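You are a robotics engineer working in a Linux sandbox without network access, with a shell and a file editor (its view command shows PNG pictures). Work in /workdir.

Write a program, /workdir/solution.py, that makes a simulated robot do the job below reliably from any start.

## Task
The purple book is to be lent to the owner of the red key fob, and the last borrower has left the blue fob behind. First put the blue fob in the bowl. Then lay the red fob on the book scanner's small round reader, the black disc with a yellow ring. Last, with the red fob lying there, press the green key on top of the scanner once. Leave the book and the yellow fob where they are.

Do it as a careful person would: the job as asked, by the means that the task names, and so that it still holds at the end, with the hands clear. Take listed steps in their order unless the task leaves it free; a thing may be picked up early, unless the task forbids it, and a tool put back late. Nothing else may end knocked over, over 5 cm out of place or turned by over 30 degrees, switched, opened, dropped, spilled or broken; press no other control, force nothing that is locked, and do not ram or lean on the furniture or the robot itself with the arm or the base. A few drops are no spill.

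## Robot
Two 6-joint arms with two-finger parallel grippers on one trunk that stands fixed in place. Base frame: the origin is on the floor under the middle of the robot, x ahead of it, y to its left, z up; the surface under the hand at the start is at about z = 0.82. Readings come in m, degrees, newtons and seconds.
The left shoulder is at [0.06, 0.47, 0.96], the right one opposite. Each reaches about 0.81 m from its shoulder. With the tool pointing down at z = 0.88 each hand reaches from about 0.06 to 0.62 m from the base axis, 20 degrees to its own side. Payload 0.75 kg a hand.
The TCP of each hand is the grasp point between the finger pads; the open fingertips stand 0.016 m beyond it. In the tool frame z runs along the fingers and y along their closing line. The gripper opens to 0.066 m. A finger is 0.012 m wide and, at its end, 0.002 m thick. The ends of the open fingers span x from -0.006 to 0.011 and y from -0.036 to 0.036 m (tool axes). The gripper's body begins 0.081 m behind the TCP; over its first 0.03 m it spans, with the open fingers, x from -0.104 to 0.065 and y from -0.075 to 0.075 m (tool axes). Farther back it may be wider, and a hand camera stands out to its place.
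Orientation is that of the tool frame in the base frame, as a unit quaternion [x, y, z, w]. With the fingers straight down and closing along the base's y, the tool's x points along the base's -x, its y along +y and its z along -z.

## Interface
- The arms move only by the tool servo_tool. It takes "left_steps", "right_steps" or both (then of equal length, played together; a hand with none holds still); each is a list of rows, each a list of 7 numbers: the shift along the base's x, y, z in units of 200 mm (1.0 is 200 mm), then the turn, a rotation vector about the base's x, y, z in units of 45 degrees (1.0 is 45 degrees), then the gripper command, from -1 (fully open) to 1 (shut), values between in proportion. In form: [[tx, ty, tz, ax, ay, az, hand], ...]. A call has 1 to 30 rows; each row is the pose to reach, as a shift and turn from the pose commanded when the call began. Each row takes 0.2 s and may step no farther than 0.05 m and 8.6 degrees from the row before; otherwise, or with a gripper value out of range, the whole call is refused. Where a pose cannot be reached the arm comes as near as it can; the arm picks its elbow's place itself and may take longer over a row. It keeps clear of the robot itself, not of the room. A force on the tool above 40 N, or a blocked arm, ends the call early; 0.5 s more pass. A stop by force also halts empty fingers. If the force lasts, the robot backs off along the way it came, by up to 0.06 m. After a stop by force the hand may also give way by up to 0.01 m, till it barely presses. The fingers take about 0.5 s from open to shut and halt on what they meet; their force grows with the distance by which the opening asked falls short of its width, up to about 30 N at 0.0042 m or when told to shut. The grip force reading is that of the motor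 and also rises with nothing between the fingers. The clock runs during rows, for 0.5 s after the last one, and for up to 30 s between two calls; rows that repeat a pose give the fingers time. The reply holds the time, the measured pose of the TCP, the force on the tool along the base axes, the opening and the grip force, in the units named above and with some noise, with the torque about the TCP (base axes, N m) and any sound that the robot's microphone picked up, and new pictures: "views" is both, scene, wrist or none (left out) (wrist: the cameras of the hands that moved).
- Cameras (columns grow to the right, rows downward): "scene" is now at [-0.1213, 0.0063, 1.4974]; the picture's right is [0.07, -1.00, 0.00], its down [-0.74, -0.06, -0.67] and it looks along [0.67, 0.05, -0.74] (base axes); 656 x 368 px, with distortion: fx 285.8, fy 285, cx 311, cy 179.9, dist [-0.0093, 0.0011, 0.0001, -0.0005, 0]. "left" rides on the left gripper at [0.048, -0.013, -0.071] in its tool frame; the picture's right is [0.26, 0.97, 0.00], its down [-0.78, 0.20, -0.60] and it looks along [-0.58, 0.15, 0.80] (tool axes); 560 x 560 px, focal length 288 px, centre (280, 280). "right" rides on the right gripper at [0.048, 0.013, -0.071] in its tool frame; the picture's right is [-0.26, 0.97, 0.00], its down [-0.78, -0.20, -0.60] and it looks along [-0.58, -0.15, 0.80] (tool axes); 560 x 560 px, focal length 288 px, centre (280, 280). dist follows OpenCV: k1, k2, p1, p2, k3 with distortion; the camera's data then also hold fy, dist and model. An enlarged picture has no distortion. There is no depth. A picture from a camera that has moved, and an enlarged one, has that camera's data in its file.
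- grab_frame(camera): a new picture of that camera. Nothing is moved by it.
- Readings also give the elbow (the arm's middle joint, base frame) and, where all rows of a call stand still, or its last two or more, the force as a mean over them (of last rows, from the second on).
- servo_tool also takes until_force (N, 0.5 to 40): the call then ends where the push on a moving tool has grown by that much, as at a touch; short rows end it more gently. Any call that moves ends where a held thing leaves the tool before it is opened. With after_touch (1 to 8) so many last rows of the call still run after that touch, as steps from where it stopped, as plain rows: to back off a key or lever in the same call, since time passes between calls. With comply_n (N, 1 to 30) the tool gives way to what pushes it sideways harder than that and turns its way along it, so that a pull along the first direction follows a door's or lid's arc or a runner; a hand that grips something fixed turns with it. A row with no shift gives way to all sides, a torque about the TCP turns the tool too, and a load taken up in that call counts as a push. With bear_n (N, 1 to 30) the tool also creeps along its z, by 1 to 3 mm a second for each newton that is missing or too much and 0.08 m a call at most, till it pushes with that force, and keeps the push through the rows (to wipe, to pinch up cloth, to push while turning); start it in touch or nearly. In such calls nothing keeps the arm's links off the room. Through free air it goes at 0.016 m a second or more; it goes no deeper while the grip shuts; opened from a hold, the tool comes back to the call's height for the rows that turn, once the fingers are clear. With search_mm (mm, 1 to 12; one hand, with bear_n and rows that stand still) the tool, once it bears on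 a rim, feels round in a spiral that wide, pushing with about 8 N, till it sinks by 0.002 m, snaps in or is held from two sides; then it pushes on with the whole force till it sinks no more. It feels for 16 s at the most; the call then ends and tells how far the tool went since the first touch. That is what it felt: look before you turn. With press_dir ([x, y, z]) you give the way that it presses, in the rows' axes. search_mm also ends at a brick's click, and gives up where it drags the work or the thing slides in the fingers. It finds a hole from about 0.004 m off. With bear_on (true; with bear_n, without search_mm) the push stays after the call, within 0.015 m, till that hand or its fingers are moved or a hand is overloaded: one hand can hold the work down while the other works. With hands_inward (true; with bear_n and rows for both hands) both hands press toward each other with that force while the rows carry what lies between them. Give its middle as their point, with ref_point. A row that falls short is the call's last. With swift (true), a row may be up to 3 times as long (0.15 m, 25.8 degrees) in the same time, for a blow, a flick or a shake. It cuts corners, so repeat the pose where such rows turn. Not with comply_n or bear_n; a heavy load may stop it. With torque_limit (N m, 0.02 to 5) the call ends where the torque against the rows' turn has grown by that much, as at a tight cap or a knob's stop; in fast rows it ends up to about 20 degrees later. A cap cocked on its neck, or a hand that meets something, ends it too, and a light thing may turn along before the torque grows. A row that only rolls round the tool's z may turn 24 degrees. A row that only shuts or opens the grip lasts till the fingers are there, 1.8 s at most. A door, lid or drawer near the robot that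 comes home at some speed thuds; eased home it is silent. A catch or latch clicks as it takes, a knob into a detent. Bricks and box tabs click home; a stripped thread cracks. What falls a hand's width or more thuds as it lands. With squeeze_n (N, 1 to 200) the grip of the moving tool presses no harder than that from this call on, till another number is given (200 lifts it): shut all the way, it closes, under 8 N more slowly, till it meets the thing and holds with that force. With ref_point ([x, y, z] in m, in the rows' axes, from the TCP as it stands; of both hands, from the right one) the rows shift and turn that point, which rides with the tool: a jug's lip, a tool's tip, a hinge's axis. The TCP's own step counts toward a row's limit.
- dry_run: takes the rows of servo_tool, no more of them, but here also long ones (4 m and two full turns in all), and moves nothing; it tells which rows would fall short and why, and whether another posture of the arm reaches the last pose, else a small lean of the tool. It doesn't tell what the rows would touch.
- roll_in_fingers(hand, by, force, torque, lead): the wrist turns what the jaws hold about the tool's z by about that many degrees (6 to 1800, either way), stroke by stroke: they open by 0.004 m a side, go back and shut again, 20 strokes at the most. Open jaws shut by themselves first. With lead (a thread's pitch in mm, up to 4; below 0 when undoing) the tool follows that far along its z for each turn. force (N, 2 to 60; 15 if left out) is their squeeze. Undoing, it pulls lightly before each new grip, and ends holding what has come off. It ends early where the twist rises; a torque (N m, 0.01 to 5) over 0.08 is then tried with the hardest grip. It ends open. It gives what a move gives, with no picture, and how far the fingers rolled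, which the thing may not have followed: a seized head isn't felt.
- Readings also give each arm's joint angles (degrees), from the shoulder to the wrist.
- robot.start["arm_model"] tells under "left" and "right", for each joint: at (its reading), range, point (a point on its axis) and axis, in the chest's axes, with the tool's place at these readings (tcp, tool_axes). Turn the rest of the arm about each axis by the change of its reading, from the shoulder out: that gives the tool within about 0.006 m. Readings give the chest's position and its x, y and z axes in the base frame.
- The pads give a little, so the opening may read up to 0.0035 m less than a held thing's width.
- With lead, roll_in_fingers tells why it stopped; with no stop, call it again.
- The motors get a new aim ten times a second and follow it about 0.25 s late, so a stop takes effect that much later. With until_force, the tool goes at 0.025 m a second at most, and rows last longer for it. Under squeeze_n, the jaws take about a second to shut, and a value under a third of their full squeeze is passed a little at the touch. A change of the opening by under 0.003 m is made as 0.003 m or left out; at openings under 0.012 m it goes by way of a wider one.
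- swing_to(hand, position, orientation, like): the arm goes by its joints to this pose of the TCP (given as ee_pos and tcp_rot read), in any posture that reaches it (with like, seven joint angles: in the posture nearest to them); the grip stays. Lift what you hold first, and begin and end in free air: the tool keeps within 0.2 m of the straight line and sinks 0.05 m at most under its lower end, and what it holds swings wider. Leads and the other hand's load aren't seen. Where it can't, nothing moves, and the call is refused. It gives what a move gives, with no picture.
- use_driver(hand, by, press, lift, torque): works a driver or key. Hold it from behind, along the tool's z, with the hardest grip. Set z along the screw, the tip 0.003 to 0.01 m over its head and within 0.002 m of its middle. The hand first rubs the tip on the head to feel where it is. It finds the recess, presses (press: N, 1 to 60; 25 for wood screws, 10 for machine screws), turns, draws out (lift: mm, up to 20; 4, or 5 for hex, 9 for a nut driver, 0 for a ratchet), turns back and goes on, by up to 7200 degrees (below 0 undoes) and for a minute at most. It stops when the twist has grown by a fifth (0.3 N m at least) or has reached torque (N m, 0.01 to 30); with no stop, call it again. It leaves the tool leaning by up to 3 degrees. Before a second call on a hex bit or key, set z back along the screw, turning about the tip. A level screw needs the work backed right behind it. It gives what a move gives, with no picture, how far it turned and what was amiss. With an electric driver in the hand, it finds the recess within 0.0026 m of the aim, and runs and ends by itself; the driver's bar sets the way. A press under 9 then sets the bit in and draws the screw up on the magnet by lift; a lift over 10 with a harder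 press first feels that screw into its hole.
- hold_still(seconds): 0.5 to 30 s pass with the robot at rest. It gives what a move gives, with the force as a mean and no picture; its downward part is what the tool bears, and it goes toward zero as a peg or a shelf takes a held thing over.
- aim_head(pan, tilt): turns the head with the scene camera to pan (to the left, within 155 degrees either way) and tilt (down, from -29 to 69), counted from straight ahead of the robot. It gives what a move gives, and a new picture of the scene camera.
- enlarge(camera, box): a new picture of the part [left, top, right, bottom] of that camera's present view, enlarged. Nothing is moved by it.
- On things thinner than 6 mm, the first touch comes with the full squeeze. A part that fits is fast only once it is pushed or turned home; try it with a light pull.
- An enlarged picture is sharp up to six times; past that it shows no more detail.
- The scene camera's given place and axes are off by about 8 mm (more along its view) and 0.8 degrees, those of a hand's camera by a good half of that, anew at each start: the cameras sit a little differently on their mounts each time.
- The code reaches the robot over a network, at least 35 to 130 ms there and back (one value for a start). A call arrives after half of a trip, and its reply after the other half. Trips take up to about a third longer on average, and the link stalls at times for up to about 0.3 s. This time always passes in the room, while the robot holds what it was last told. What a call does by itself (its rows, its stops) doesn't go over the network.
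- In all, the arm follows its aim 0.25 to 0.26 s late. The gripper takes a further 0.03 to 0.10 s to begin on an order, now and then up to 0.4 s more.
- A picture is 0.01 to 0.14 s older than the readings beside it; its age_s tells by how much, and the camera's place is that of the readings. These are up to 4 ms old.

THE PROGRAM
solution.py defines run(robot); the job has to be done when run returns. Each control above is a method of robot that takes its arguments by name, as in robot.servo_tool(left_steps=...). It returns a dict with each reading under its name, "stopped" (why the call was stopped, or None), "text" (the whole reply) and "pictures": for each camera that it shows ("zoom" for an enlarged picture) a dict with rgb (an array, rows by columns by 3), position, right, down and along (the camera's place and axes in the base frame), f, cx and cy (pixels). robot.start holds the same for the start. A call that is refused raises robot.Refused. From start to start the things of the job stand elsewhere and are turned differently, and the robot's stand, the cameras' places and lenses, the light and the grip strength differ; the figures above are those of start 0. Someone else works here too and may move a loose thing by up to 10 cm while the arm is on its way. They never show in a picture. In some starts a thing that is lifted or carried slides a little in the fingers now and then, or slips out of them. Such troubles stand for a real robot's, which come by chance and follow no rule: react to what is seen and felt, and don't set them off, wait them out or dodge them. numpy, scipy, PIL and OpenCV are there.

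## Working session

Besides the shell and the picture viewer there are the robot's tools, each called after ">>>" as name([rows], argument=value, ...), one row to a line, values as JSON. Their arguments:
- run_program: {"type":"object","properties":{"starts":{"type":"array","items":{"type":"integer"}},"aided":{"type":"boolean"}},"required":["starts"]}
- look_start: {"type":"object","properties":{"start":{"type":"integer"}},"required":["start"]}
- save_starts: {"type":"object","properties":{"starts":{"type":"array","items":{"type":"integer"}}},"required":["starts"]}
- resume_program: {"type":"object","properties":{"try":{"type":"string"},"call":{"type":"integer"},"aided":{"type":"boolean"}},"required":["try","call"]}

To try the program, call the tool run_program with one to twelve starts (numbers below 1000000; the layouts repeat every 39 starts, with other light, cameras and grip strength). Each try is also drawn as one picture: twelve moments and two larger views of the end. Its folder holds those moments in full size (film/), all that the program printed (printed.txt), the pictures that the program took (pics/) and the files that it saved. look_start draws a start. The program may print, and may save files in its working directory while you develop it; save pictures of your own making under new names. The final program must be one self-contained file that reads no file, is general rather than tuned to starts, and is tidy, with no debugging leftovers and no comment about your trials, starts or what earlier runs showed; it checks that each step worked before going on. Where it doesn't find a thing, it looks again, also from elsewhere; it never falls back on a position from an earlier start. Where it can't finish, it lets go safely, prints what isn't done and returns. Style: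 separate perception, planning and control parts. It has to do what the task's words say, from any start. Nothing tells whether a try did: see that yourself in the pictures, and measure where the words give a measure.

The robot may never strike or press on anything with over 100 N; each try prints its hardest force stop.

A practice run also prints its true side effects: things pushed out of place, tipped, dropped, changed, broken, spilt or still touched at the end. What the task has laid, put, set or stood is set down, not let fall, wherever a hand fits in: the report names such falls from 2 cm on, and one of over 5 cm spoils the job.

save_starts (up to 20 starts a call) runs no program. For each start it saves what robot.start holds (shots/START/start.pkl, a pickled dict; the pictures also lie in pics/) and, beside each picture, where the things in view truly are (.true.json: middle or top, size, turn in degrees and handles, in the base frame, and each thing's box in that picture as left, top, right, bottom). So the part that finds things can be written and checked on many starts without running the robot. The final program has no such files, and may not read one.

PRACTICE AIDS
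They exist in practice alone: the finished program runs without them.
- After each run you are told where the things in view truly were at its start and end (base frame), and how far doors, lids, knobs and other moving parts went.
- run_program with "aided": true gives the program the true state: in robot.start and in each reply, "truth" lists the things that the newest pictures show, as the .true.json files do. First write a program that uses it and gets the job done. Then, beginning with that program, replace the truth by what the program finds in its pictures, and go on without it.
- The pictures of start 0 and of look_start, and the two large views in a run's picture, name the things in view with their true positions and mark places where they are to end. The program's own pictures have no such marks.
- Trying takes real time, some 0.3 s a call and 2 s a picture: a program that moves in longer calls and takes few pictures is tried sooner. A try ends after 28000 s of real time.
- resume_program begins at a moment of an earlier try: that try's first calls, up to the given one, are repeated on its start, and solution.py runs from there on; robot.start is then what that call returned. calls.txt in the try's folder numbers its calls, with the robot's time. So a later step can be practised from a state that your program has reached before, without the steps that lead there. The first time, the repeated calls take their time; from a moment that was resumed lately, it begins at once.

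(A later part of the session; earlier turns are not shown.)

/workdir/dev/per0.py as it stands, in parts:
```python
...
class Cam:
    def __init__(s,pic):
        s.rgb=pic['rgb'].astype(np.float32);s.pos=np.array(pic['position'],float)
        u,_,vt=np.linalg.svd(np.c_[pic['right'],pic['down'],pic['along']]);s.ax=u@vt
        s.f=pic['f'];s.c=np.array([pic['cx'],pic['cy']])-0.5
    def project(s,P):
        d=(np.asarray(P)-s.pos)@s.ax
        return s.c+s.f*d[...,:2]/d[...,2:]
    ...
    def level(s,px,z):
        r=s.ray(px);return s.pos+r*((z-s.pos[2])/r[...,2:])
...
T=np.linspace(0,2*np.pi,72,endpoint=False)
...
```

View /workdir/pics/a.png

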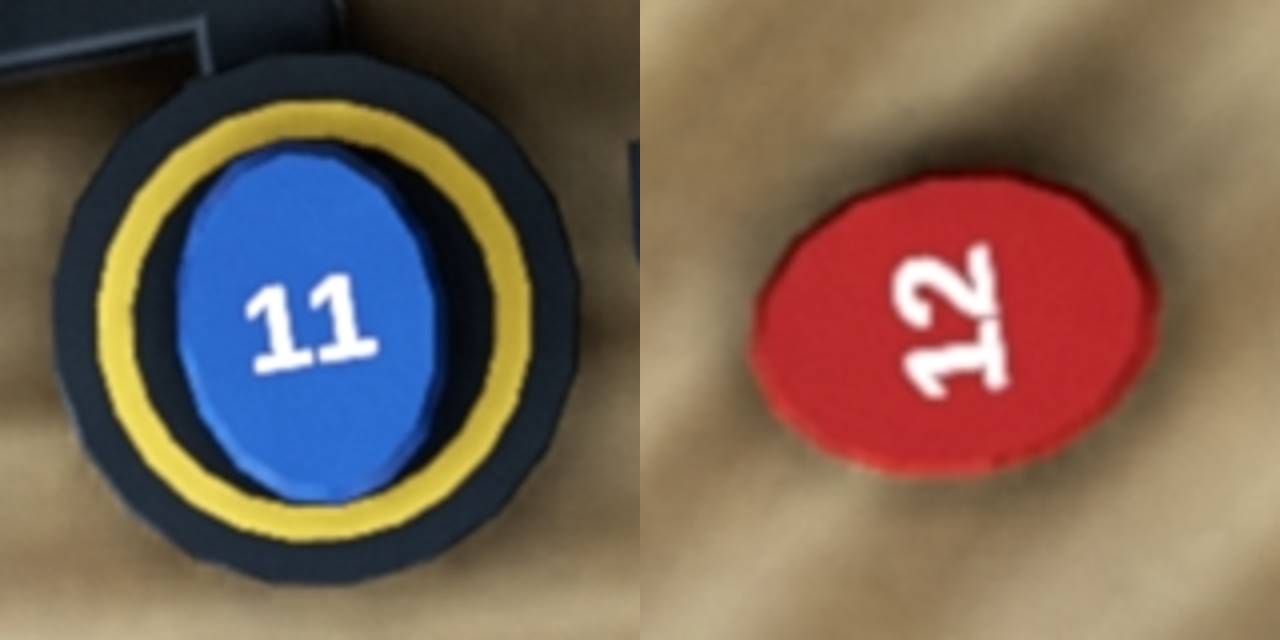

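```bash
cd /workdir/dev; sed -i "s/    return {'red':R-G-0.35\*(G-B),\(.*\)\[c\]/    return np.maximum(0,{'red':R-G-0.35*(G-B),\1[c])/" per0.py; grep -n "'red':R" per0.py; python3 t3.py ../runs/004_start0
```

```text
21:    return np.maximum(0,{'red':R-G-0.35*(G-B),'blue':B-R,'green':G-0.5*(R+B),'yellow':0.5*(R+G)-B,'white':B}[c])
5 ring 72 -0.5 0.27; 5 blue 72 -0.58 0.52; 5 red 72 0.58 0.59; 5 back 72 0.07 0.93; 6 ring 72 0.1 0.1; 6 blue 72 -0.14 0.29; 6 red 68 0.39 0.59; 7 ring 72 0.1 0.12; 7 blue 72 -0.18 0.44; 7 red 65 0.15 0.48; 8 ring 72 0.04 0.16; 8 blue 72 -0.12 0.61; 8 red 64 0.1 0.65; 13 ring 72 -0.09 0.2; 13 blue 71 0.03 0.68; 13 red 67 -0.07 0.53; 17 ring 72 -0.03 0.16; 17 blue 72 0.0 0.63; 17 red 64 -0.02 0.53; 21 ring 72 0.08 0.15; 21 blue 72 -0.16 0.53; 21 red 66 0.06 0.59; 25 ring 72 -0.03 0.17; 25 blue 71 0.02 0.61; 25 red 64 -0.05 0.57; 29 ring 72 -0.02 0.2; 29 blue 72 0.0 0.65; 29 red 64 0.03 0.59; 34 ring 72 0.11 0.11; 34 blue 72 -0.21 0.38; 34 red 65 0.28 0.49; 35 ring 72 0.08 0.15; 35 blue 72 -0.21 0.45; 35 red 65 0.4 0.52; 36 blue 65 -0.05 0.47; 36 red 72 -0.04 0.26; 
[ 27.937   21.3627  15.8277  10.3282 662.9165   5.4701]
5 hover dpos [-6.1  8.1  9.1] rot base [-3.5 -2.3  2.9] tool [-1.9  2.4 -4.1] dtip [-2.7  1.7  8.2]
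6 down dpos [ 6.5 -1.8  5.7] rot base [-0.5 -0.1  3.9] tool [ 1.3  0.1 -3.7] dtip [ 5.9 -2.9  5.6]
7 down dpos [2.2 0.5 6.8] rot base [-0.2 -0.5  4.3] tool [ 1.7  0.6 -4. ] dtip [ 2.2 -0.2  6.7]
8 down dpos [-0.1  2.5  8. ] rot base [-0.3 -0.8  4.5] tool [ 1.7  0.9 -4.2] dtip [0.4 1.5 7.8]
13 step dpos [-2.4  4.2  5.7] rot base [-0.9 -1.2  4.5] tool [ 1.1  1.3 -4.4] dtip [-1.2  2.3  5.4]
17 step dpos [-1.2  3.9  6.9] rot base [-0.4 -1.1  4.6] tool [ 1.6  1.2 -4.3] dtip [-0.1  2.8  6.7]
21 step dpos [-0.2  1.6  5.8] rot base [ 0.1 -0.7  4.5] tool [ 2.1  0.8 -4. ] dtip [0.2 1.4 5.8]
25 step dpos [-1.   3.3  6.5] rot base [-0.3 -0.9  4.6] tool [ 1.7  1.1 -4.2] dtip [-0.1  2.4  6.3]
29 step dpos [-0.7  3.4  5.5] rot base [-0.4 -1.   4.6] tool [ 1.5  1.2 -4.3] dtip [0.4 2.1 5.3]
34 up dpos [ 3.6 -0.2  2.3] rot base [-0.5 -0.4  4.2] tool [ 1.3  0.6 -4. ] dtip [ 3.8 -1.5  2.2]
35 turn dpos [ 3.4 -3.6  0.6] rot base [-0.5 -0.1  3.9] tool [ 1.1 -0.  -3.7] dtip [ 3.4 -5.3  0.6]
36 red dpos [-1.1 -0.1  6.3] rot base [ 0.3 -3.3  4.6] tool [ 4.   2.5 -3. ] dtip [3.8 0.6 6.4]
```

```bash
cd /workdir; python3 -c "
from PIL import Image
import numpy as np
P='runs/004_start0/pics/'
def z(f,b,g=0.6):
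    a=Image.open(f).convert('RGB').crop(b).resize((480,480),Image.BICUBIC)
    return Image.fromarray((255*(np.array(a)/255.)**g).astype('uint8'))
ims=[z(P+'046_right.png',(130,210,230,310)),z(P+'046_right.png',(345,160,445,260)),z('runs/003_start0/pics/013_right.png',(220,180,320,280)),z('shots/1/pics/000_left.png',(110,190,210,290)),z('shots/1/pics/000_left.png',(350,220,450,320)),z(P+'054_left.png',(250,200,350,300))]
m=Image.new('RGB',(1440,960))
for i,a in enumerate(ims): m.paste(a,(i%3*480,i//3*480))
m.save('pics/a.png')
out=[]
for c in ('right','left'):
    out.append(np.mean([np.array(Image.open(f'shots/{s}/pics/000_{c}.png').convert('L'))<45 for s in range(26)],0)*255)
Image.fromarray(np.hstack(out).astype('uint8')).save('pics/b.png')
"
```

```text
(no output)
```

View /workdir/pics/a.png

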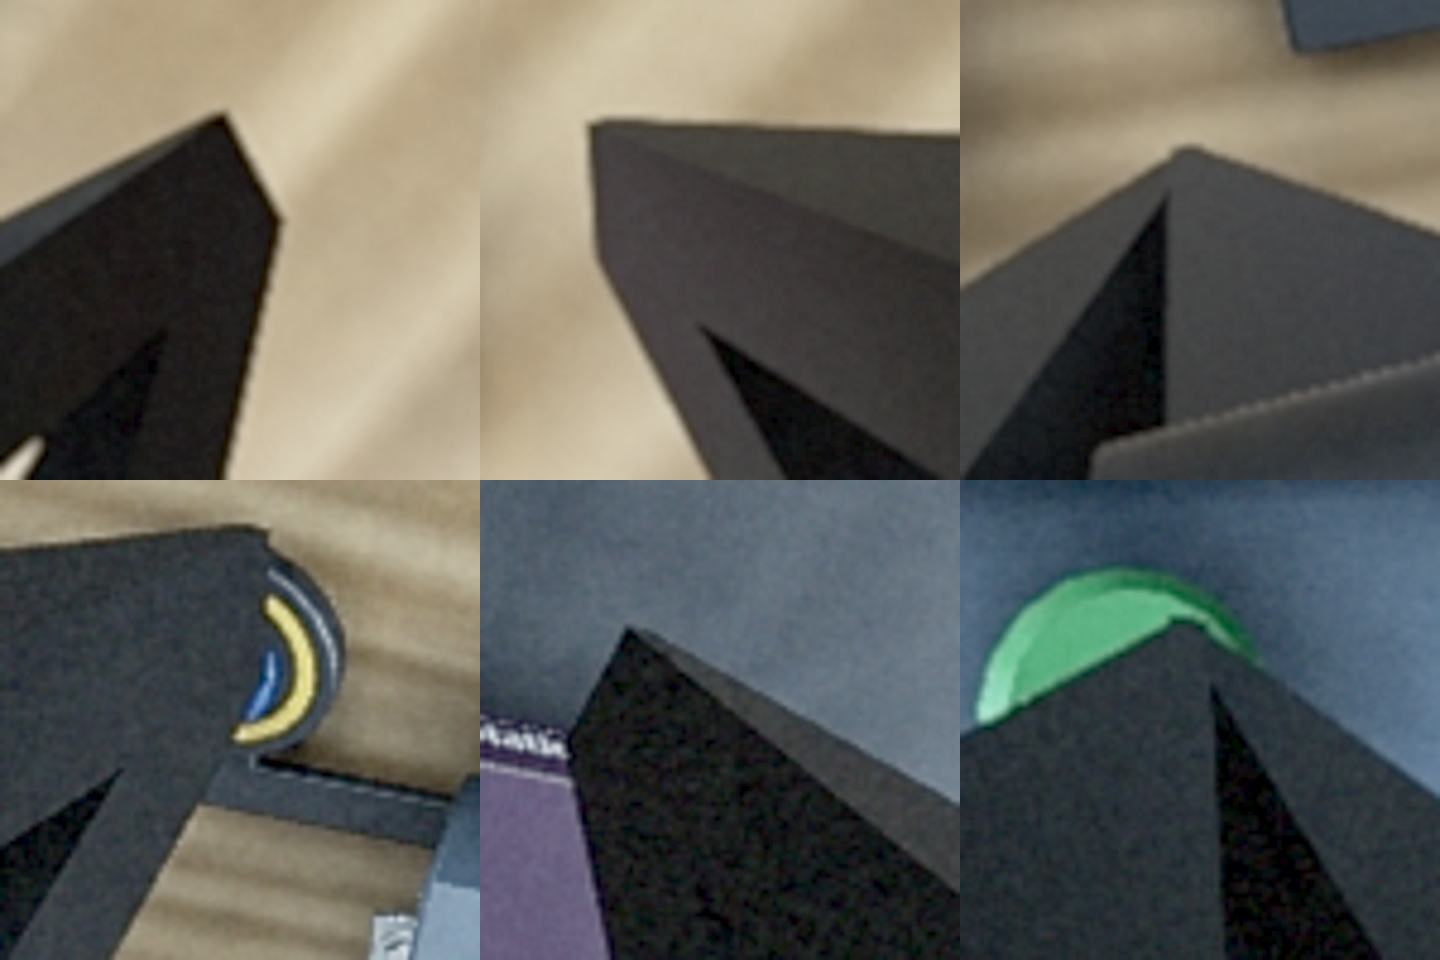

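View /workdir/pics/b.png

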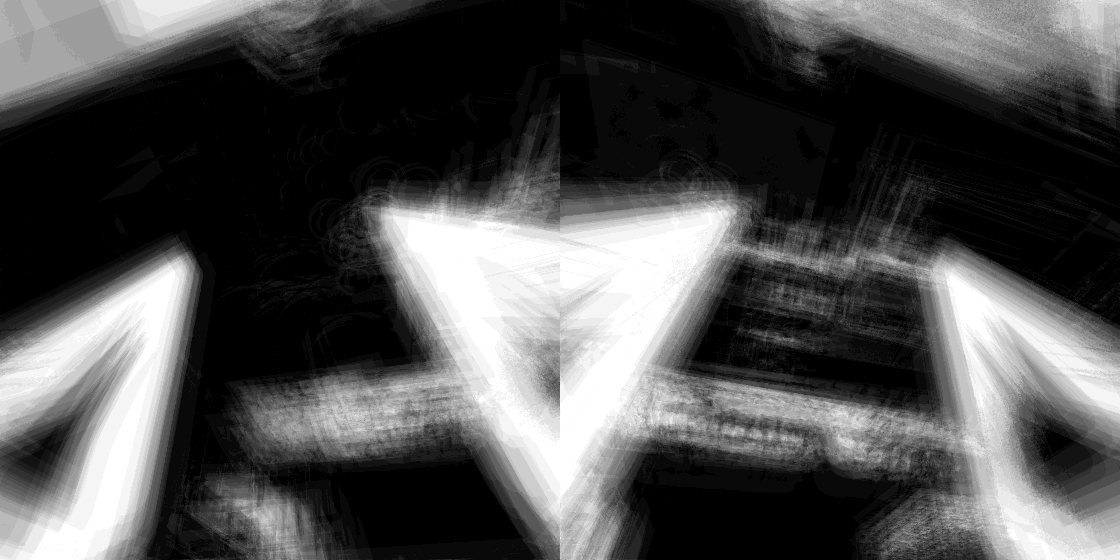

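```bash
cd /workdir/dev; cat > t4.py <<'E'
from per0 import *
from scipy.optimize import minimize
def model(w,g):
    k1,k2,k3,x1,x0,th=g;P=[];N=[]
    for sgn in (-1,1):
        y=sgn*w/2
        a=np.array([x1,y+sgn*th,0.016]);b=np.array([x1,y,0.016]);c=np.array([x0,y,0.016])
        line=[(a+0.025*np.array([k3,sgn*k2,-1]),a,14),(b,c,10),(c,c+0.025*np.array([-k1,0,-1]),14)]
        for p,q,n in line:
            t=np.linspace(0.08,0.92,n)[:,None];P.append(p+(q-p)*t);N.append(np.tile(-sgn*(q-p),(n,1)))
    return np.vstack(P),np.vstack(N)
def setup(d,side):
    cam=Cam(d['pictures'][side]);R=Rot.from_quat(d[side+'_tcp_rot']).as_matrix();p=np.array(d[side+'_ee_pos'])
    cam.pos=R.T@(cam.pos-p);cam.ax=R.T@cam.ax
    cam.I=np.log(cv2.GaussianBlur(cam.rgb.max(2),(0,0),0.8)+25)
    return cam
def score(cam,P,D,offs):
    px=cam.project(P);t=cam.project(P+0.01*D)-px;t/=np.linalg.norm(t,axis=1)[:,None];n=np.c_[t[:,1],-t[:,0]]
    q=cam.project(P[None]-offs[:,None])
    S=lambda x:map_coordinates(cam.I,[x[...,1],x[...,0]],order=1,mode='nearest')
    return np.tanh(1.5*(S(q+1.2*n)-S(q-1.2*n))).mean(1)
def search(cam,P,D):
    o=np.zeros(3)
    for step,n in ((0.0008,13),(0.0002,5)):
        g=np.stack(np.meshgrid(*[np.arange(-n,n+1)*step]*3),-1).reshape(-1,3)+o
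        s=score(cam,P,D,g);o=g[s.argmax()]
    return o,s.max()
if __name__=='__main__':
    log=pickle.load(open('../runs/004_start0/log.pkl','rb'))
    cams=[setup(log[37],'right')]+[setup(pickle.load(open(f'../shots/{s}/start.pkl','rb')),'right') for s in range(26)]
    print(cams[0].pos,cams[0].ax)
    g=np.array([0.2,0.35,0.2,0.006,-0.006,0.001])
    P,D=model(0.0659,g);o,s=search(cams[0],P,D);print(o,s)
    def f(x): return -score(cams[0],*model(0.0659,np.r_[x[3:6],0.006,x[6]*1e-2,0.0012]),x[None,:3]*1e-2)[0]
    best=None
    for k1 in (0.1,0.2,0.3):
      for k2 in (0.1,0.25,0.4):
        g=np.array([k1,k2,k1,0.006,-0.006,0.0012]);o,s=search(cams[0],*model(0.0659,g))
        r=minimize(f,np.r_[o*100,g[:3],-0.6],method='Powell');print(k1,k2,s,r.x,r.fun)
        if best is None or r.fun<best.fun: best=r
    x=best.x;g=np.r_[x[3:6],0.006,x[6]*1e-2,0.0012];P,D=model(0.0659,g)
    for side in ('right','left'):
        R=[np.r_[search(setup(pickle.load(open(f'../shots/{s}/start.pkl','rb')),side),P,D)] for s in range(26)]
        R=np.array(R);print(np.round(R*[1e3,1e3,1e3,1],2).T,np.median(R,0),R.std(0))
E
python3 t4.py
```

```text
[ 0.0475  0.0124 -0.0708] [[-0.2573 -0.7752 -0.5769]
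 [ 0.9663 -0.2066 -0.1534]
 [-0.0002 -0.5969  0.8023]]
[-0.0062  0.0018 -0.0018] 0.6362048
0.1 0.1 0.6570282 [-0.5036  0.162  -0.3828  0.1888  0.3032  0.2351 -0.3407] -0.8710522
0.1 0.25 0.668296 [-0.4911  0.1606 -0.3912  0.1699  0.264   0.2514 -0.3553] -0.8738367
0.1 0.4 0.6673368 [-0.4891  0.1618 -0.4146  0.1713  0.2742  0.2464 -0.3435] -0.8727499
0.2 0.1 0.6400236 [-0.4968  0.1606 -0.3996  0.1712  0.3082  0.2338 -0.3522] -0.8717289
0.2 0.25 0.6543524 [-0.5027  0.1614 -0.3857  0.176   0.3164  0.232  -0.3558] -0.87192476
0.2 0.4 0.6396896 [-0.6512  0.1427  0.1013  0.1468  0.396   0.212  -0.6408] -0.65687954
0.3 0.1 0.5423707 [-0.4935  0.159  -0.3942  0.1653  0.141   0.2833 -0.3641] -0.87264544
0.3 0.25 0.5245845 [-0.7344  0.1288  0.3665  0.1422  0.2577  0.2495 -0.7771] -0.66281295
0.3 0.4 0.44733143 [-0.4918  0.1597 -0.3969  0.1635  0.2008  0.2677 -0.3653] -0.8743675
[[-5.6   2.8  -3.4   0.2   2.6  -4.2  -9.   -8.6  -5.6  -2.   -6.8  -0.6  -0.2  -0.6  -0.2  -0.2   0.8   0.   -1.   -0.4   2.8  -5.    2.8  -1.8  -1.8  -2.2 ]
 [ 1.2   2.6  -2.   -1.8  -1.4   3.8  -2.8   0.8  -2.2  -1.6  -4.2  -1.   -2.2   1.2   0.2  -8.4   2.2  -0.6   3.6  -3.4   4.    0.2  -0.6   3.2  -4.8   3.4 ]
 [-4.6  -4.8  -1.2  -1.6  -2.8   2.6   4.2  -0.8   6.2   4.   -1.4  -0.2   2.   -6.6   5.2   2.8  -0.4  -4.8  -3.   -0.8  -9.6   4.2  -0.2   0.4   2.4   4.6 ]
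 [ 0.74  0.69  0.86  0.82  0.69  0.64  0.76  0.66  0.82  0.77  0.8   0.86  0.73  0.86  0.74  0.72  0.65  0.85  0.76  0.8   0.71  0.75  0.84  0.82  0.81  0.66]] [-0.0008 -0.0006 -0.0003  0.7576] [0.0033 0.003  0.0039 0.0694]
[[ -6.4   -4.4   -5.6   -4.6    2.8    2.2   -5.6   -8.2   -4.6   -1.4   -0.2   -8.2    2.4    1.     6.    -8.    -9.8   -2.4    1.2   -3.6   -5.6   -0.8   -8.8    6.4   -6.4
   -2.6 ]
 [ -1.2    2.6   -3.4   -4.2    4.4    1.    -3.8    4.8    6.     3.8    0.     1.4    0.     3.    -1.4    1.8    7.4   -0.8    9.     0.6   -5.8    4.6    0.    -0.6    1.4
   -2.4 ]
 [ 10.4    7.6   -5.4    4.6   -1.2   -8.8    1.4    6.6    2.     4.6    2.6    0.2   -1.4   -1.    -4.4    3.2    9.6    4.    -1.2    5.6    3.8   -3.8   10.4  -10.4    5.6
   -3.6 ]
 [  0.55   0.66   0.69   0.54   0.68   0.74   0.62   0.55   0.68   0.5    0.58   0.62   0.56   0.62   0.54   0.7    0.58   0.69   0.65   0.56   0.57   0.68   0.58   0.55   0.64
    0.58]] [-0.004   0.0008  0.0023  0.5995] [0.0045 0.0036 0.0054 0.0617]
```

```bash
cd /workdir/dev; cat > t5.py <<'E'
from t4 import *
log=pickle.load(open('../runs/004_start0/log.pkl','rb'))
cam=setup(log[37],'right');cam.pos+=np.array([-0.005,0.0016,-0.0039])
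for px in [(176,233),(188,255),(150,400),(135,490),(112,525),(80,530),(0,487),(0,320),(60,295)]:
    r=cam.ray(px);print(px,(cam.pos+r*(-0.033-cam.pos[1])/r[1])*1e3)
# hand cloud over the side views
def box(x,y,z): return np.array([[a,b,c] for a in x for b in y for c in z])
parts=[box((-0.03,0.03),(-0.075,0.075),(-0.081,-0.11)),box((-0.104,-0.06),(-0.022,0.022),(-0.09,-0.135)),box((-0.003,0.007),(-0.033,0.033),(0.016,0.016)),box((0.036,0.06),(0.001,0.025),(-0.06,-0.085))]
out=[]
for iz,ia in ((2,1),(4,3)):
    c=Cam(log[iz]['pictures']['zoom']);R=Rot.from_quat(log[ia]['right_tcp_rot']).as_matrix();p=np.array(log[ia]['right_ee_pos'])
    im=(255*(c.rgb/255)**0.55).astype('uint8');im=cv2.resize(im,None,fx=3,fy=3,interpolation=cv2.INTER_CUBIC)
    for B in parts:
        q=c.project(p+B@R.T)*3
        for i in range(8):
            for j in range(i):
                if bin(i^j).count('1')==1: cv2.line(im,tuple(q[i].astype(int)),tuple(q[j].astype(int)),(255,0,255),1)
    out.append(im[250:950,450:1200])
cv2.imwrite('../pics/a.png',np.hstack(out)[...,::-1])
c=Cam(log[43]['pictures']['left'])
k=1.12
L=c.level(np.array([252,222])*k,0.94);B=c.level(np.array([369,213])*k,0.94);print(L,B)
for n,px,z in (('tl',(168,72),0.932),('tr',(412,68),0.932),('fl',(190,270),0.932),('fr',(417,248),0.932),('blockfl',(207,175),0.942),('blockfr',(402,167),0.942),('slope l',(202,316),0.885),('tray',(250,353),0.845),('book',(203,345),0.867)):
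    d=c.level(np.array(px)*k,z)-L;u=(L-B)/np.linalg.norm(L-B);print(n,np.array([d[0]*u[1]-d[1]*u[0],d@u])*0.06/np.linalg.norm(L-B)+[0.093,0.17])
E
python3 t5.py
```

```text
(176, 233) [  6.284  -33.      15.8111]
(188, 255) [ -3.1383 -33.      15.973 ]
(150, 400) [-12.3112 -33.     -36.0835]
(135, 490) [-17.9638 -33.     -52.8098]
(112, 525) [-14.9125 -33.     -59.1434]
(80, 530) [ -7.8496 -33.     -61.349 ]
(0, 487) [  8.8927 -33.     -60.5247]
(0, 320) [ 24.1613 -33.     -44.4868]
(60, 295) [ 20.4132 -33.     -34.4377]
[0.5308 0.0597 0.94  ] [ 0.5282 -0.0039  0.94  ]
tl [0.1669 0.2038]
tr [0.1663 0.0794]
fl [0.0711 0.2029]
fr [0.0717 0.0781]
blockfl [0.1162 0.1895]
blockfr [0.1145 0.093 ]
slope l [0.0312 0.2041]
tray [-0.0194  0.1704]
book [0.0024 0.2074]
```

View /workdir/pics/a.png

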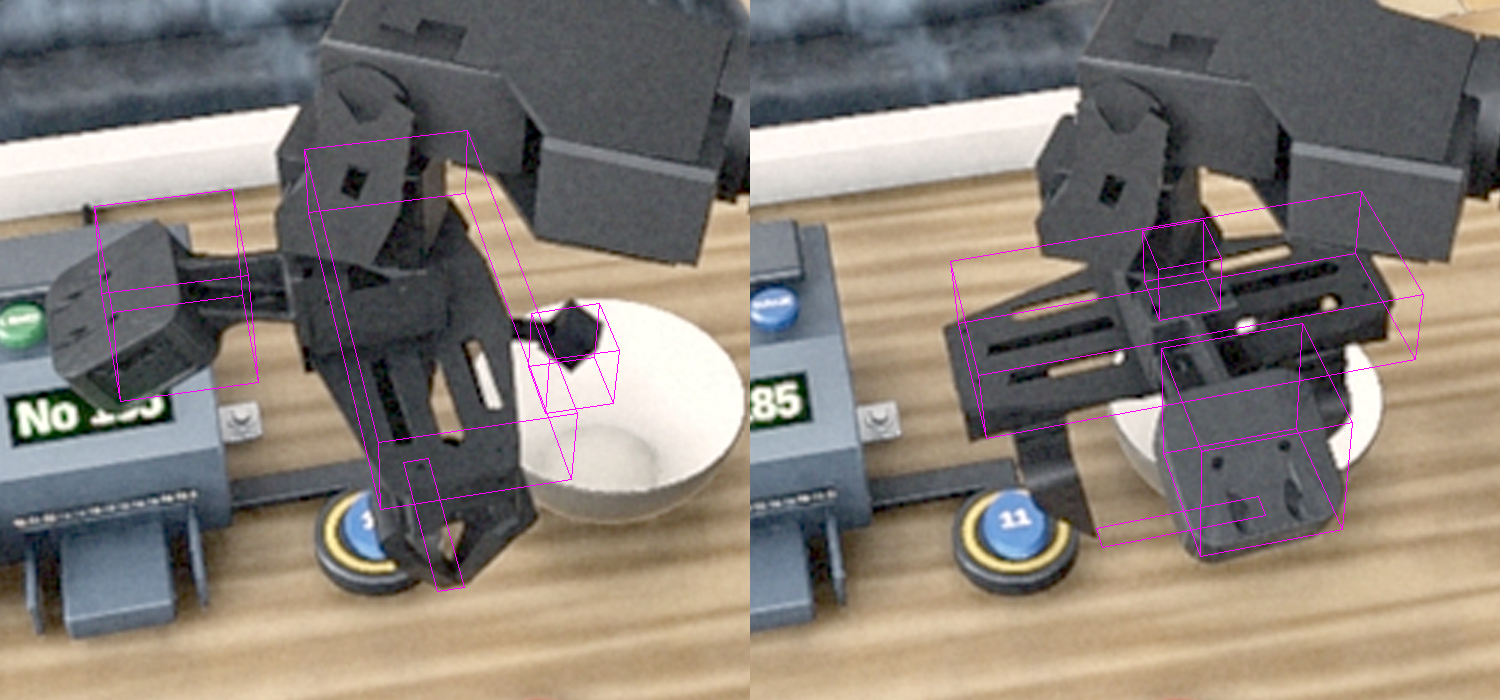

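```bash
cd /workdir; cat > dev/p1_perception.py <<'E'
"""Lend a book: blue fob into the bowl, red fob onto the reader, then the green key.

The head camera gives a rough map of the desk. Each hand then works with its own
camera on top, so that it looks straight down between the fingertips, and measures
its target against those fingertips. The right hand moves the fobs, the left one
presses the key. Lengths are in metres, angles in degrees, places in the base frame.
"""
from dataclasses import dataclass, replace

import cv2
import numpy as np
from scipy.ndimage import map_coordinates
from scipy.optimize import least_squares
from scipy.spatial.transform import Rotation

UP = np.array([0.0, 0.0, 1.0])


class Trouble(Exception):
    """The job cannot go on."""


def about_z(angle):
    c, s = np.cos(np.radians(angle)), np.sin(np.radians(angle))
    return np.array([[c, -s, 0], [s, c, 0], [0, 0, 1]])


def about_y(angle):
    c, s = np.cos(np.radians(angle)), np.sin(np.radians(angle))
    return np.array([[c, 0, s], [0, 1, 0], [-s, 0, c]])


def bearing(vector):
    return np.degrees(np.arctan2(vector[1], vector[0]))


def apart(a, b):
    """Level distance between two places."""
    return float(np.hypot(a[0] - b[0], a[1] - b[1]))


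# ------------------------------------------------------------------ the things


@dataclass(frozen=True)
class Shape:
    """An upright elliptic puck, or a level circle, as it shows in a picture."""
    name: str
    colour: str
    long: float       # half axes
    short: float
    wall: float       # height of the side wall that shows in the same colour
    filled: tuple     # radii between which the colour is seen
    empty: tuple      # radii between which it is not


BLUE_FOB = Shape("blue fob", "blue", 0.0214, 0.0158, 0.007, (0, 0.016), (0.027, 0.033))
RED_FOB = replace(BLUE_FOB, name="red fob", colour="red")
YELLOW_FOB = replace(BLUE_FOB, name="yellow fob", colour="yellow")
RING = Shape("reader", "yellow", 0.0279, 0.0279, 0.0, (0.023, 0.027), (0.030, 0.034))
GREEN_KEY = Shape("green key", "green", 0.0112, 0.0112, 0.005, (0, 0.011), (0.018, 0.023))
BOWL = Shape("bowl", "white", 0.070, 0.070, 0.0, (0.040, 0.064), (0.078, 0.090))

DESK_Z = 0.82
FOB_HEIGHT = 0.009
READER_Z, READER_RADIUS = DESK_Z + 0.015, 0.033
KEY_Z = DESK_Z + 0.120
BOWL_RIM_Z, BOWL_FLOOR_Z, BOWL_FLOOR_RADIUS = DESK_Z + 0.068, DESK_Z + 0.0065, 0.025

# The scanner in its own axes, counted from the middle of its reader.
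KEY_FROM_READER = np.array([0.093, 0.170, KEY_Z - READER_Z])
SCANNER_BLOCKS = (  # x from, x to, y from, y to, height over the desk
    (0.060, 0.170, 0.078, 0.205, 0.125),    # housing with the keys
    (0.040, 0.060, 0.078, 0.205, 0.100),    # display
    (0.020, 0.040, 0.078, 0.205, 0.075),
    (-0.025, 0.020, 0.095, 0.185, 0.045),   # slip tray
    (0.030, 0.052, -0.010, 0.078, 0.010),   # the reader's bracket
    (0.000, 0.118, 0.205, 0.390, 0.048),    # book
    (-0.130, 0.130, 0.240, 0.500, 0.015),   # book pad
)

# The fingertips in the tool frame.
TIP_Z = 0.016
TIP_FRONT_X, TIP_BACK_X = 0.0072, -0.0024
FULL_OPENING = 0.066


# ------------------------------------------------------------------ perception


@dataclass
class Sighting:
    top: np.ndarray   # middle of the top face
    yaw: float        # direction of the long axis
    support: float    # share of the outline that was found in the picture


class View:
    """A picture with a pinhole model of its camera."""

    def __init__(self, picture, shift=0.0):
        self.rgb = picture["rgb"].astype(np.float32)
        self.position = np.asarray(picture["position"], float) + shift
        u, _, vt = np.linalg.svd(np.column_stack([picture[k] for k in ("right", "down", "along")]))
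        self.axes = u @ vt
        self.f = picture["f"]
        self.centre = np.array([picture["cx"], picture["cy"]]) - 0.5

    def project(self, points):
        local = (np.asarray(points) - self.position) @ self.axes
        return self.centre + self.f * local[..., :2] / np.maximum(local[..., 2:], 1e-3)

    def along_ray(self, point, z):
        """Where the line of sight through a point has the height z."""
        ray = point - self.position
        return self.position + ray * (z - self.position[2]) / ray[2]


def sample(image, pixels, outside=0.0):
    return map_coordinates(image, [pixels[..., 1], pixels[..., 0]], order=1, cval=outside)


def ramp(value, low, high):
    return np.clip((value - low) / (high - low), 0, 1)


def colour_share(rgb, colour):
    """How surely each pixel has the colour, from 0 to 1."""
    r, g, b = np.moveaxis(cv2.GaussianBlur(rgb, (0, 0), 0.8) + 1, -1, 0)
    if colour == "red":
        return ramp(g / r, 0.68, 0.50) * ramp((g - b) / r, 0.22, 0.12) * ramp(r, 40, 70)
    if colour == "blue":
        return ramp(r / b, 0.60, 0.45) * ramp(g / b, 0.88, 0.78) * ramp(b, 55, 90)
    if colour == "green":
        return ramp(r / g, 0.85, 0.68) * ramp(b / g, 0.98, 0.85) * ramp(g, 30, 55)
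    if colour == "yellow":
        return ramp(b / g, 0.68, 0.50) * ramp(g / r, 0.66, 0.76) * ramp(g, 70, 110)
    low, high = np.minimum(np.minimum(r, g), b), np.maximum(np.maximum(r, g), b)
    return ramp(low / high, 0.74, 0.84) * ramp(low, 75, 115)


def colour_strength(rgb, colour):
    """A measure that is linear in the pixel values and drops at the colour's edge."""
    r, g, b = np.moveaxis(cv2.GaussianBlur(rgb, (0, 0), 0.8), -1, 0)
    strength = {"red": r - 1.35 * g + 0.35 * b, "blue": b - r, "green": g - 0.3 * r - 0.7 * b,
                "yellow": 0.5 * (r + g) - b, "white": 2 * b - r}[colour]
    return np.maximum(strength, 0)


def outline(view, shape, top, yaw):
    """Pixels on the silhouette of a shape, and their outward normals."""
    turn = np.linspace(0, 2 * np.pi, 72, endpoint=False)
    cos, sin, zero = np.cos(turn), np.sin(turn), np.zeros_like(turn)
    points = top + np.column_stack([shape.long * cos, shape.short * sin, zero]) @ about_z(yaw).T
    outward = np.column_stack([shape.short * cos, shape.long * sin, zero]) @ about_z(yaw).T
    points[:, 2] -= shape.wall * (np.sum(outward * (view.position - points), axis=1) > 0)
    pixels = view.project(points)
    tangent = view.project(points + 0.01 * np.cross(UP, outward)) - pixels
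    normals = np.column_stack([-tangent[:, 1], tangent[:, 0]])
    return pixels, normals / (np.linalg.norm(normals, axis=1, keepdims=True) + 1e-12)


def edge_points(strength, pixels, normals, reach):
    """The steepest drop of the strength along each normal, and whether it is a clear one."""
    steps = np.arange(-reach - 1, reach + 1.01, 0.25)
    profile = sample(strength, pixels[:, None] + steps[:, None] * normals[:, None], np.nan)
    drop, steps = profile[:, :-8] - profile[:, 8:], steps[4:-4]
    clear = np.isfinite(drop).all(axis=1)
    drop = np.nan_to_num(drop)
    peak, at = drop.max(axis=1), steps[drop.argmax(axis=1)]
    weight = np.maximum(drop - 0.6 * peak[:, None], 0) * (abs(steps - at[:, None]) < 3) + 1e-9
    offset = (weight * steps).sum(axis=1) / weight.sum(axis=1)
    clear &= peak > max(0.25 * np.percentile(peak, 80), 4)
    return pixels + offset[:, None] * normals, clear


def fit_outline(view, strength, shape, top, yaw, height_doubt):
    """Fit a shape to the edges near a first guess; its size tells how far away it is."""
    first = np.append(top, yaw)
    state = first.copy()
    pixels_per_m = view.f / np.linalg.norm(top - view.position)
    tolerance = max(1.0, 0.035 * shape.long * pixels_per_m)
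    for share in (0.25, 0.15, 0.08, 0.08):
        pixels, normals = outline(view, shape, state[:3], state[3])
        reach = max(3, round(share * shape.long * pixels_per_m))
        edges, clear = edge_points(strength, pixels, normals, reach)
        if clear.sum() < 15:
            return Sighting(top, yaw, 0.0)

        def misses(x):
            return np.sum((outline(view, shape, x[:3], x[3])[0] - edges) * normals, axis=1)[clear]

        def residuals(x):
            return np.append(misses(x), [(x[2] - first[2]) / height_doubt, (x[3] - yaw) / 200])

        state = least_squares(residuals, state, loss="cauchy", f_scale=0.6 * tolerance,
                              x_scale=[0.001, 0.001, 0.001, 3], max_nfev=25).x
    return Sighting(state[:3], state[3], float(np.sum(abs(misses(state)) < tolerance) / len(pixels)))


def find(view, shape, level, around, radius, height_doubt=0.01):
    """All sightings of a shape whose top is near a level and a place, the best first."""
    cell = max(0.001, shape.long / 25)
    margin = shape.empty[1]
    span = np.arange(-radius - margin, radius + margin, cell)
    dx, dy = np.meshgrid(span, span, indexing="ij")
    grid = np.stack([around[0] + dx, around[1] + dy, np.full_like(dx, level)], axis=-1)
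    plan = sample(colour_share(view.rgb, shape.colour), view.project(grid)).astype(np.float32)

    ticks = np.arange(-round(margin / cell), round(margin / cell) + 1) * cell
    distance = np.hypot(*np.meshgrid(ticks, ticks))
    filled, empty = ((distance >= a) & (distance <= b) for a, b in (shape.filled, shape.empty))
    score = cv2.filter2D(plan, -1, (filled / filled.sum() - empty / empty.sum()).astype(np.float32))
    score[np.hypot(dx, dy) > radius] = 0

    strength = colour_strength(view.rgb, shape.colour)
    sightings = []
    for _ in range(4):
        best = np.unravel_index(score.argmax(), score.shape)
        if score[best] < 0.25:
            break
        offsets = grid[..., :2] - grid[best][:2]
        away = np.linalg.norm(offsets, axis=-1)
        score[away < 1.5 * shape.long] = 0
        near = away < shape.empty[0]
        spread = np.cov(offsets[near].T, aweights=plan[near] + 1e-6)
        yaw = bearing(np.linalg.eigh(spread)[1][:, 1])
        sighting = fit_outline(view, strength, shape, grid[best], yaw, height_doubt)
        size_error = abs(sighting.top[2] - level) / (view.position[2] - level)
        if sighting.support >= 0.45 and size_error < 0.2:
            sightings.append(sighting)
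    return sorted(sightings, key=lambda s: -s.support)


def fingertip_edges(opening):
    """Points on the edges that outline both fingertips, and the edges' directions (tool frame)."""
    points, directions = [], []
    for side in (-1, 1):
        front = np.array([TIP_FRONT_X, side * opening / 2, TIP_Z])
        back = np.array([TIP_BACK_X, side * opening / 2, TIP_Z])
        outer = front + [0, side * 0.0012, 0]
        for start, end in ((outer + [0.0063, side * 0.0066, -0.025], outer), (front, back),
                           (back, back + [-0.0043, 0, -0.025])):
            share = np.linspace(0.08, 0.92, 12)[:, None]
            points.append(start + share * (end - start))
            directions.append(np.tile(side * (start - end), (len(share), 1)))
    return np.vstack(points), np.vstack(directions)


def camera_mount_error(view, tcp, rotation, opening, brightest):
    """How far a hand camera sits from its given place (tool frame), and how sure that is.

    It is the shift that lays the fingertips' edges on the dark fingers in the picture.
    """
    points, directions = fingertip_edges(opening)
    points, directions = tcp + points @ rotation.T, directions @ rotation.T
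    tangent = view.project(points + 0.01 * directions) - view.project(points)
    normals = np.column_stack([tangent[:, 1], -tangent[:, 0]])
    normals *= 1.3 / np.linalg.norm(normals, axis=1, keepdims=True)
    image = cv2.GaussianBlur(brightest, (0, 0), 0.8)
    scale = cv2.GaussianBlur(cv2.dilate(image, np.ones((13, 13))), (0, 0), 3) + 20
    best = np.zeros(3)
    for step, count in ((0.001, 13), (0.0002, 6)):
        ticks = np.arange(-count, count + 1) * step
        shifts = best + np.stack(np.meshgrid(ticks, ticks, ticks), axis=-1).reshape(-1, 3)
        pixels = view.project(points - (shifts @ rotation.T)[:, None])
        contrast = sample(image, pixels + normals) - sample(image, pixels - normals)
        contrast /= sample(scale, pixels, 255.0)
        score = np.tanh(2 * contrast).mean(axis=1)
        best = shifts[score.argmax()]
    return best, float(score.max())


E
cat > dev/t6.py <<'E'
from p1_perception import *
import pickle,json,time
np.set_printoptions(suppress=True,precision=1,linewidth=200)
log=pickle.load(open('../runs/004_start0/log.pkl','rb'))
log3=pickle.load(open('../runs/003_start0/log.pkl','rb'))
T={'ring':(RING,[0.44,-0.11,0.835]),'blue':(BLUE_FOB,[0.44,-0.11,0.844]),'red':(RED_FOB,[0.304,-0.169,0.829]),'lend':(GREEN_KEY,[0.533,0.06,0.94]),'bowl':(BOWL,[0.465,-0.243,0.888]),'yel':(YELLOW_FOB,[0.33,-0.39,0.829])}
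for i,r in [('z',log3[3])]+list(enumerate(log)):
    for c,p in r['pictures'].items():
        if c=='scene' or i in (2,4,13,17,21,25,29): continue
        v=View(p);t=time.time();print(i,c,end=' ')
        for n,(sh,top) in T.items():
            for s in find(v,sh,top[2],np.array([0.45,-0.1]),0.35,1e-4 if c=='zoom' else 0.01): print(n,(s.top-top)*1e3,round(s.yaw),round(s.support,2),end=' | ')
        print(round(time.time()-t,1))
E
cd dev; python3 t6.py
```

```text
z zoom ring [ 3.1 -1.4  0. ] 81 0.58 | blue [ 2.6 -1.  -0. ] 181 0.93 | blue [214.5 111.9  -0. ] 170 0.58 | red [ 1.9 -2.3 -0. ] 53 1.0 | lend [5.2 0.9 0. ] 65 0.53 | lend [0.8 2.9 0. ] -135 0.49 | yel [ 4.2 -6.2  0. ] -138 0.99 | 1.3
5 right ring [-3.8  7.8 -0. ] 65 1.0 | blue [-3.8  7.8 -0.4] 179 1.0 | blue [156.4 173.3  -6.2] -140 0.47 | red [-11.6  15.1 -13.9] 54 0.96 | lend [-40.2 -16.2 -17.7] 69 0.5 | lend [-47.  -75.    2.4] 81 0.46 | bowl [-7.5 11.3 -7.5] 142 0.47 | 1.0
6 right ring [-5.6  3.6  0. ] 72 1.0 | blue [-5.6  3.9 -4.1] 176 1.0 | red [-12.6  12.7 -10.1] -129 0.86 | 0.7
7 right ring [-2.5 -0.1  0. ] 70 1.0 | blue [-2.6  0.2 -5.5] 178 1.0 | red [-9.4 10.2 -8.4] -132 0.89 | 0.6
8 right ring [-1.1 -1.6 -5.7] 82 1.0 | blue [-1.1 -1.7 -7.2] 177 1.0 | red [-8.2  8.9 -8.5] -134 0.85 | 0.6
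33 right ring [-0.4 -2.2 -3.3] 59 1.0 | blue [-0.3 -2.1 -5.6] 177 0.99 | red [-7.7  8.5 -6.4] -135 0.83 | 0.6
34 right ring [-4.   2.2  0. ] 70 1.0 | blue [-3.8  2.1 -0.5] 178 1.0 | red [-11.4  11.8  -5.4] -131 0.86 | 0.6
35 right ring [-3.2  6.2  0.1] 70 1.0 | blue [-2.8  6.1  1.3] 179 1.0 | red [-11.1  14.8  -5.7] -130 0.86 | 0.5
36 right ring [-12.6 -15.2  -0.1] 51 1.0 | blue [ -2.2  -9.9 -19.7] 170 0.81 | red [-10.5  -0.9  -5.7] 46 1.0 | 0.7
37 right ring [ -5.9 -16.5  -9.5] 108 0.81 | blue [  4.2 -11.8 -22.6] 173 0.74 | red [-7.1 -3.2 -8.7] 46 1.0 | 0.6
39 right ring [ 5.5 -0.5 23.6] 102 0.46 | red [-19.2  31.  -23.8] 53 0.79 | bowl [-0.7  7.1  6.2] -175 0.89 | yel [-13.6  15.9 -18. ] -145 0.86 | 0.8
42 left blue [ 37.7 198.5   2.4] 174 0.46 | lend [-2.3  2.2 35.4] -169 1.0 | 0.9
43 left blue [89.9 61.3 19.3] 77 0.5 | lend [-2.8  2.2 22.6] -167 0.96 | 0.8
44 left ring [-6.9  5.9 11.9] 66 0.6 | blue [-18.1 -23.6 -23.4] -165 0.68 | 0.8
```

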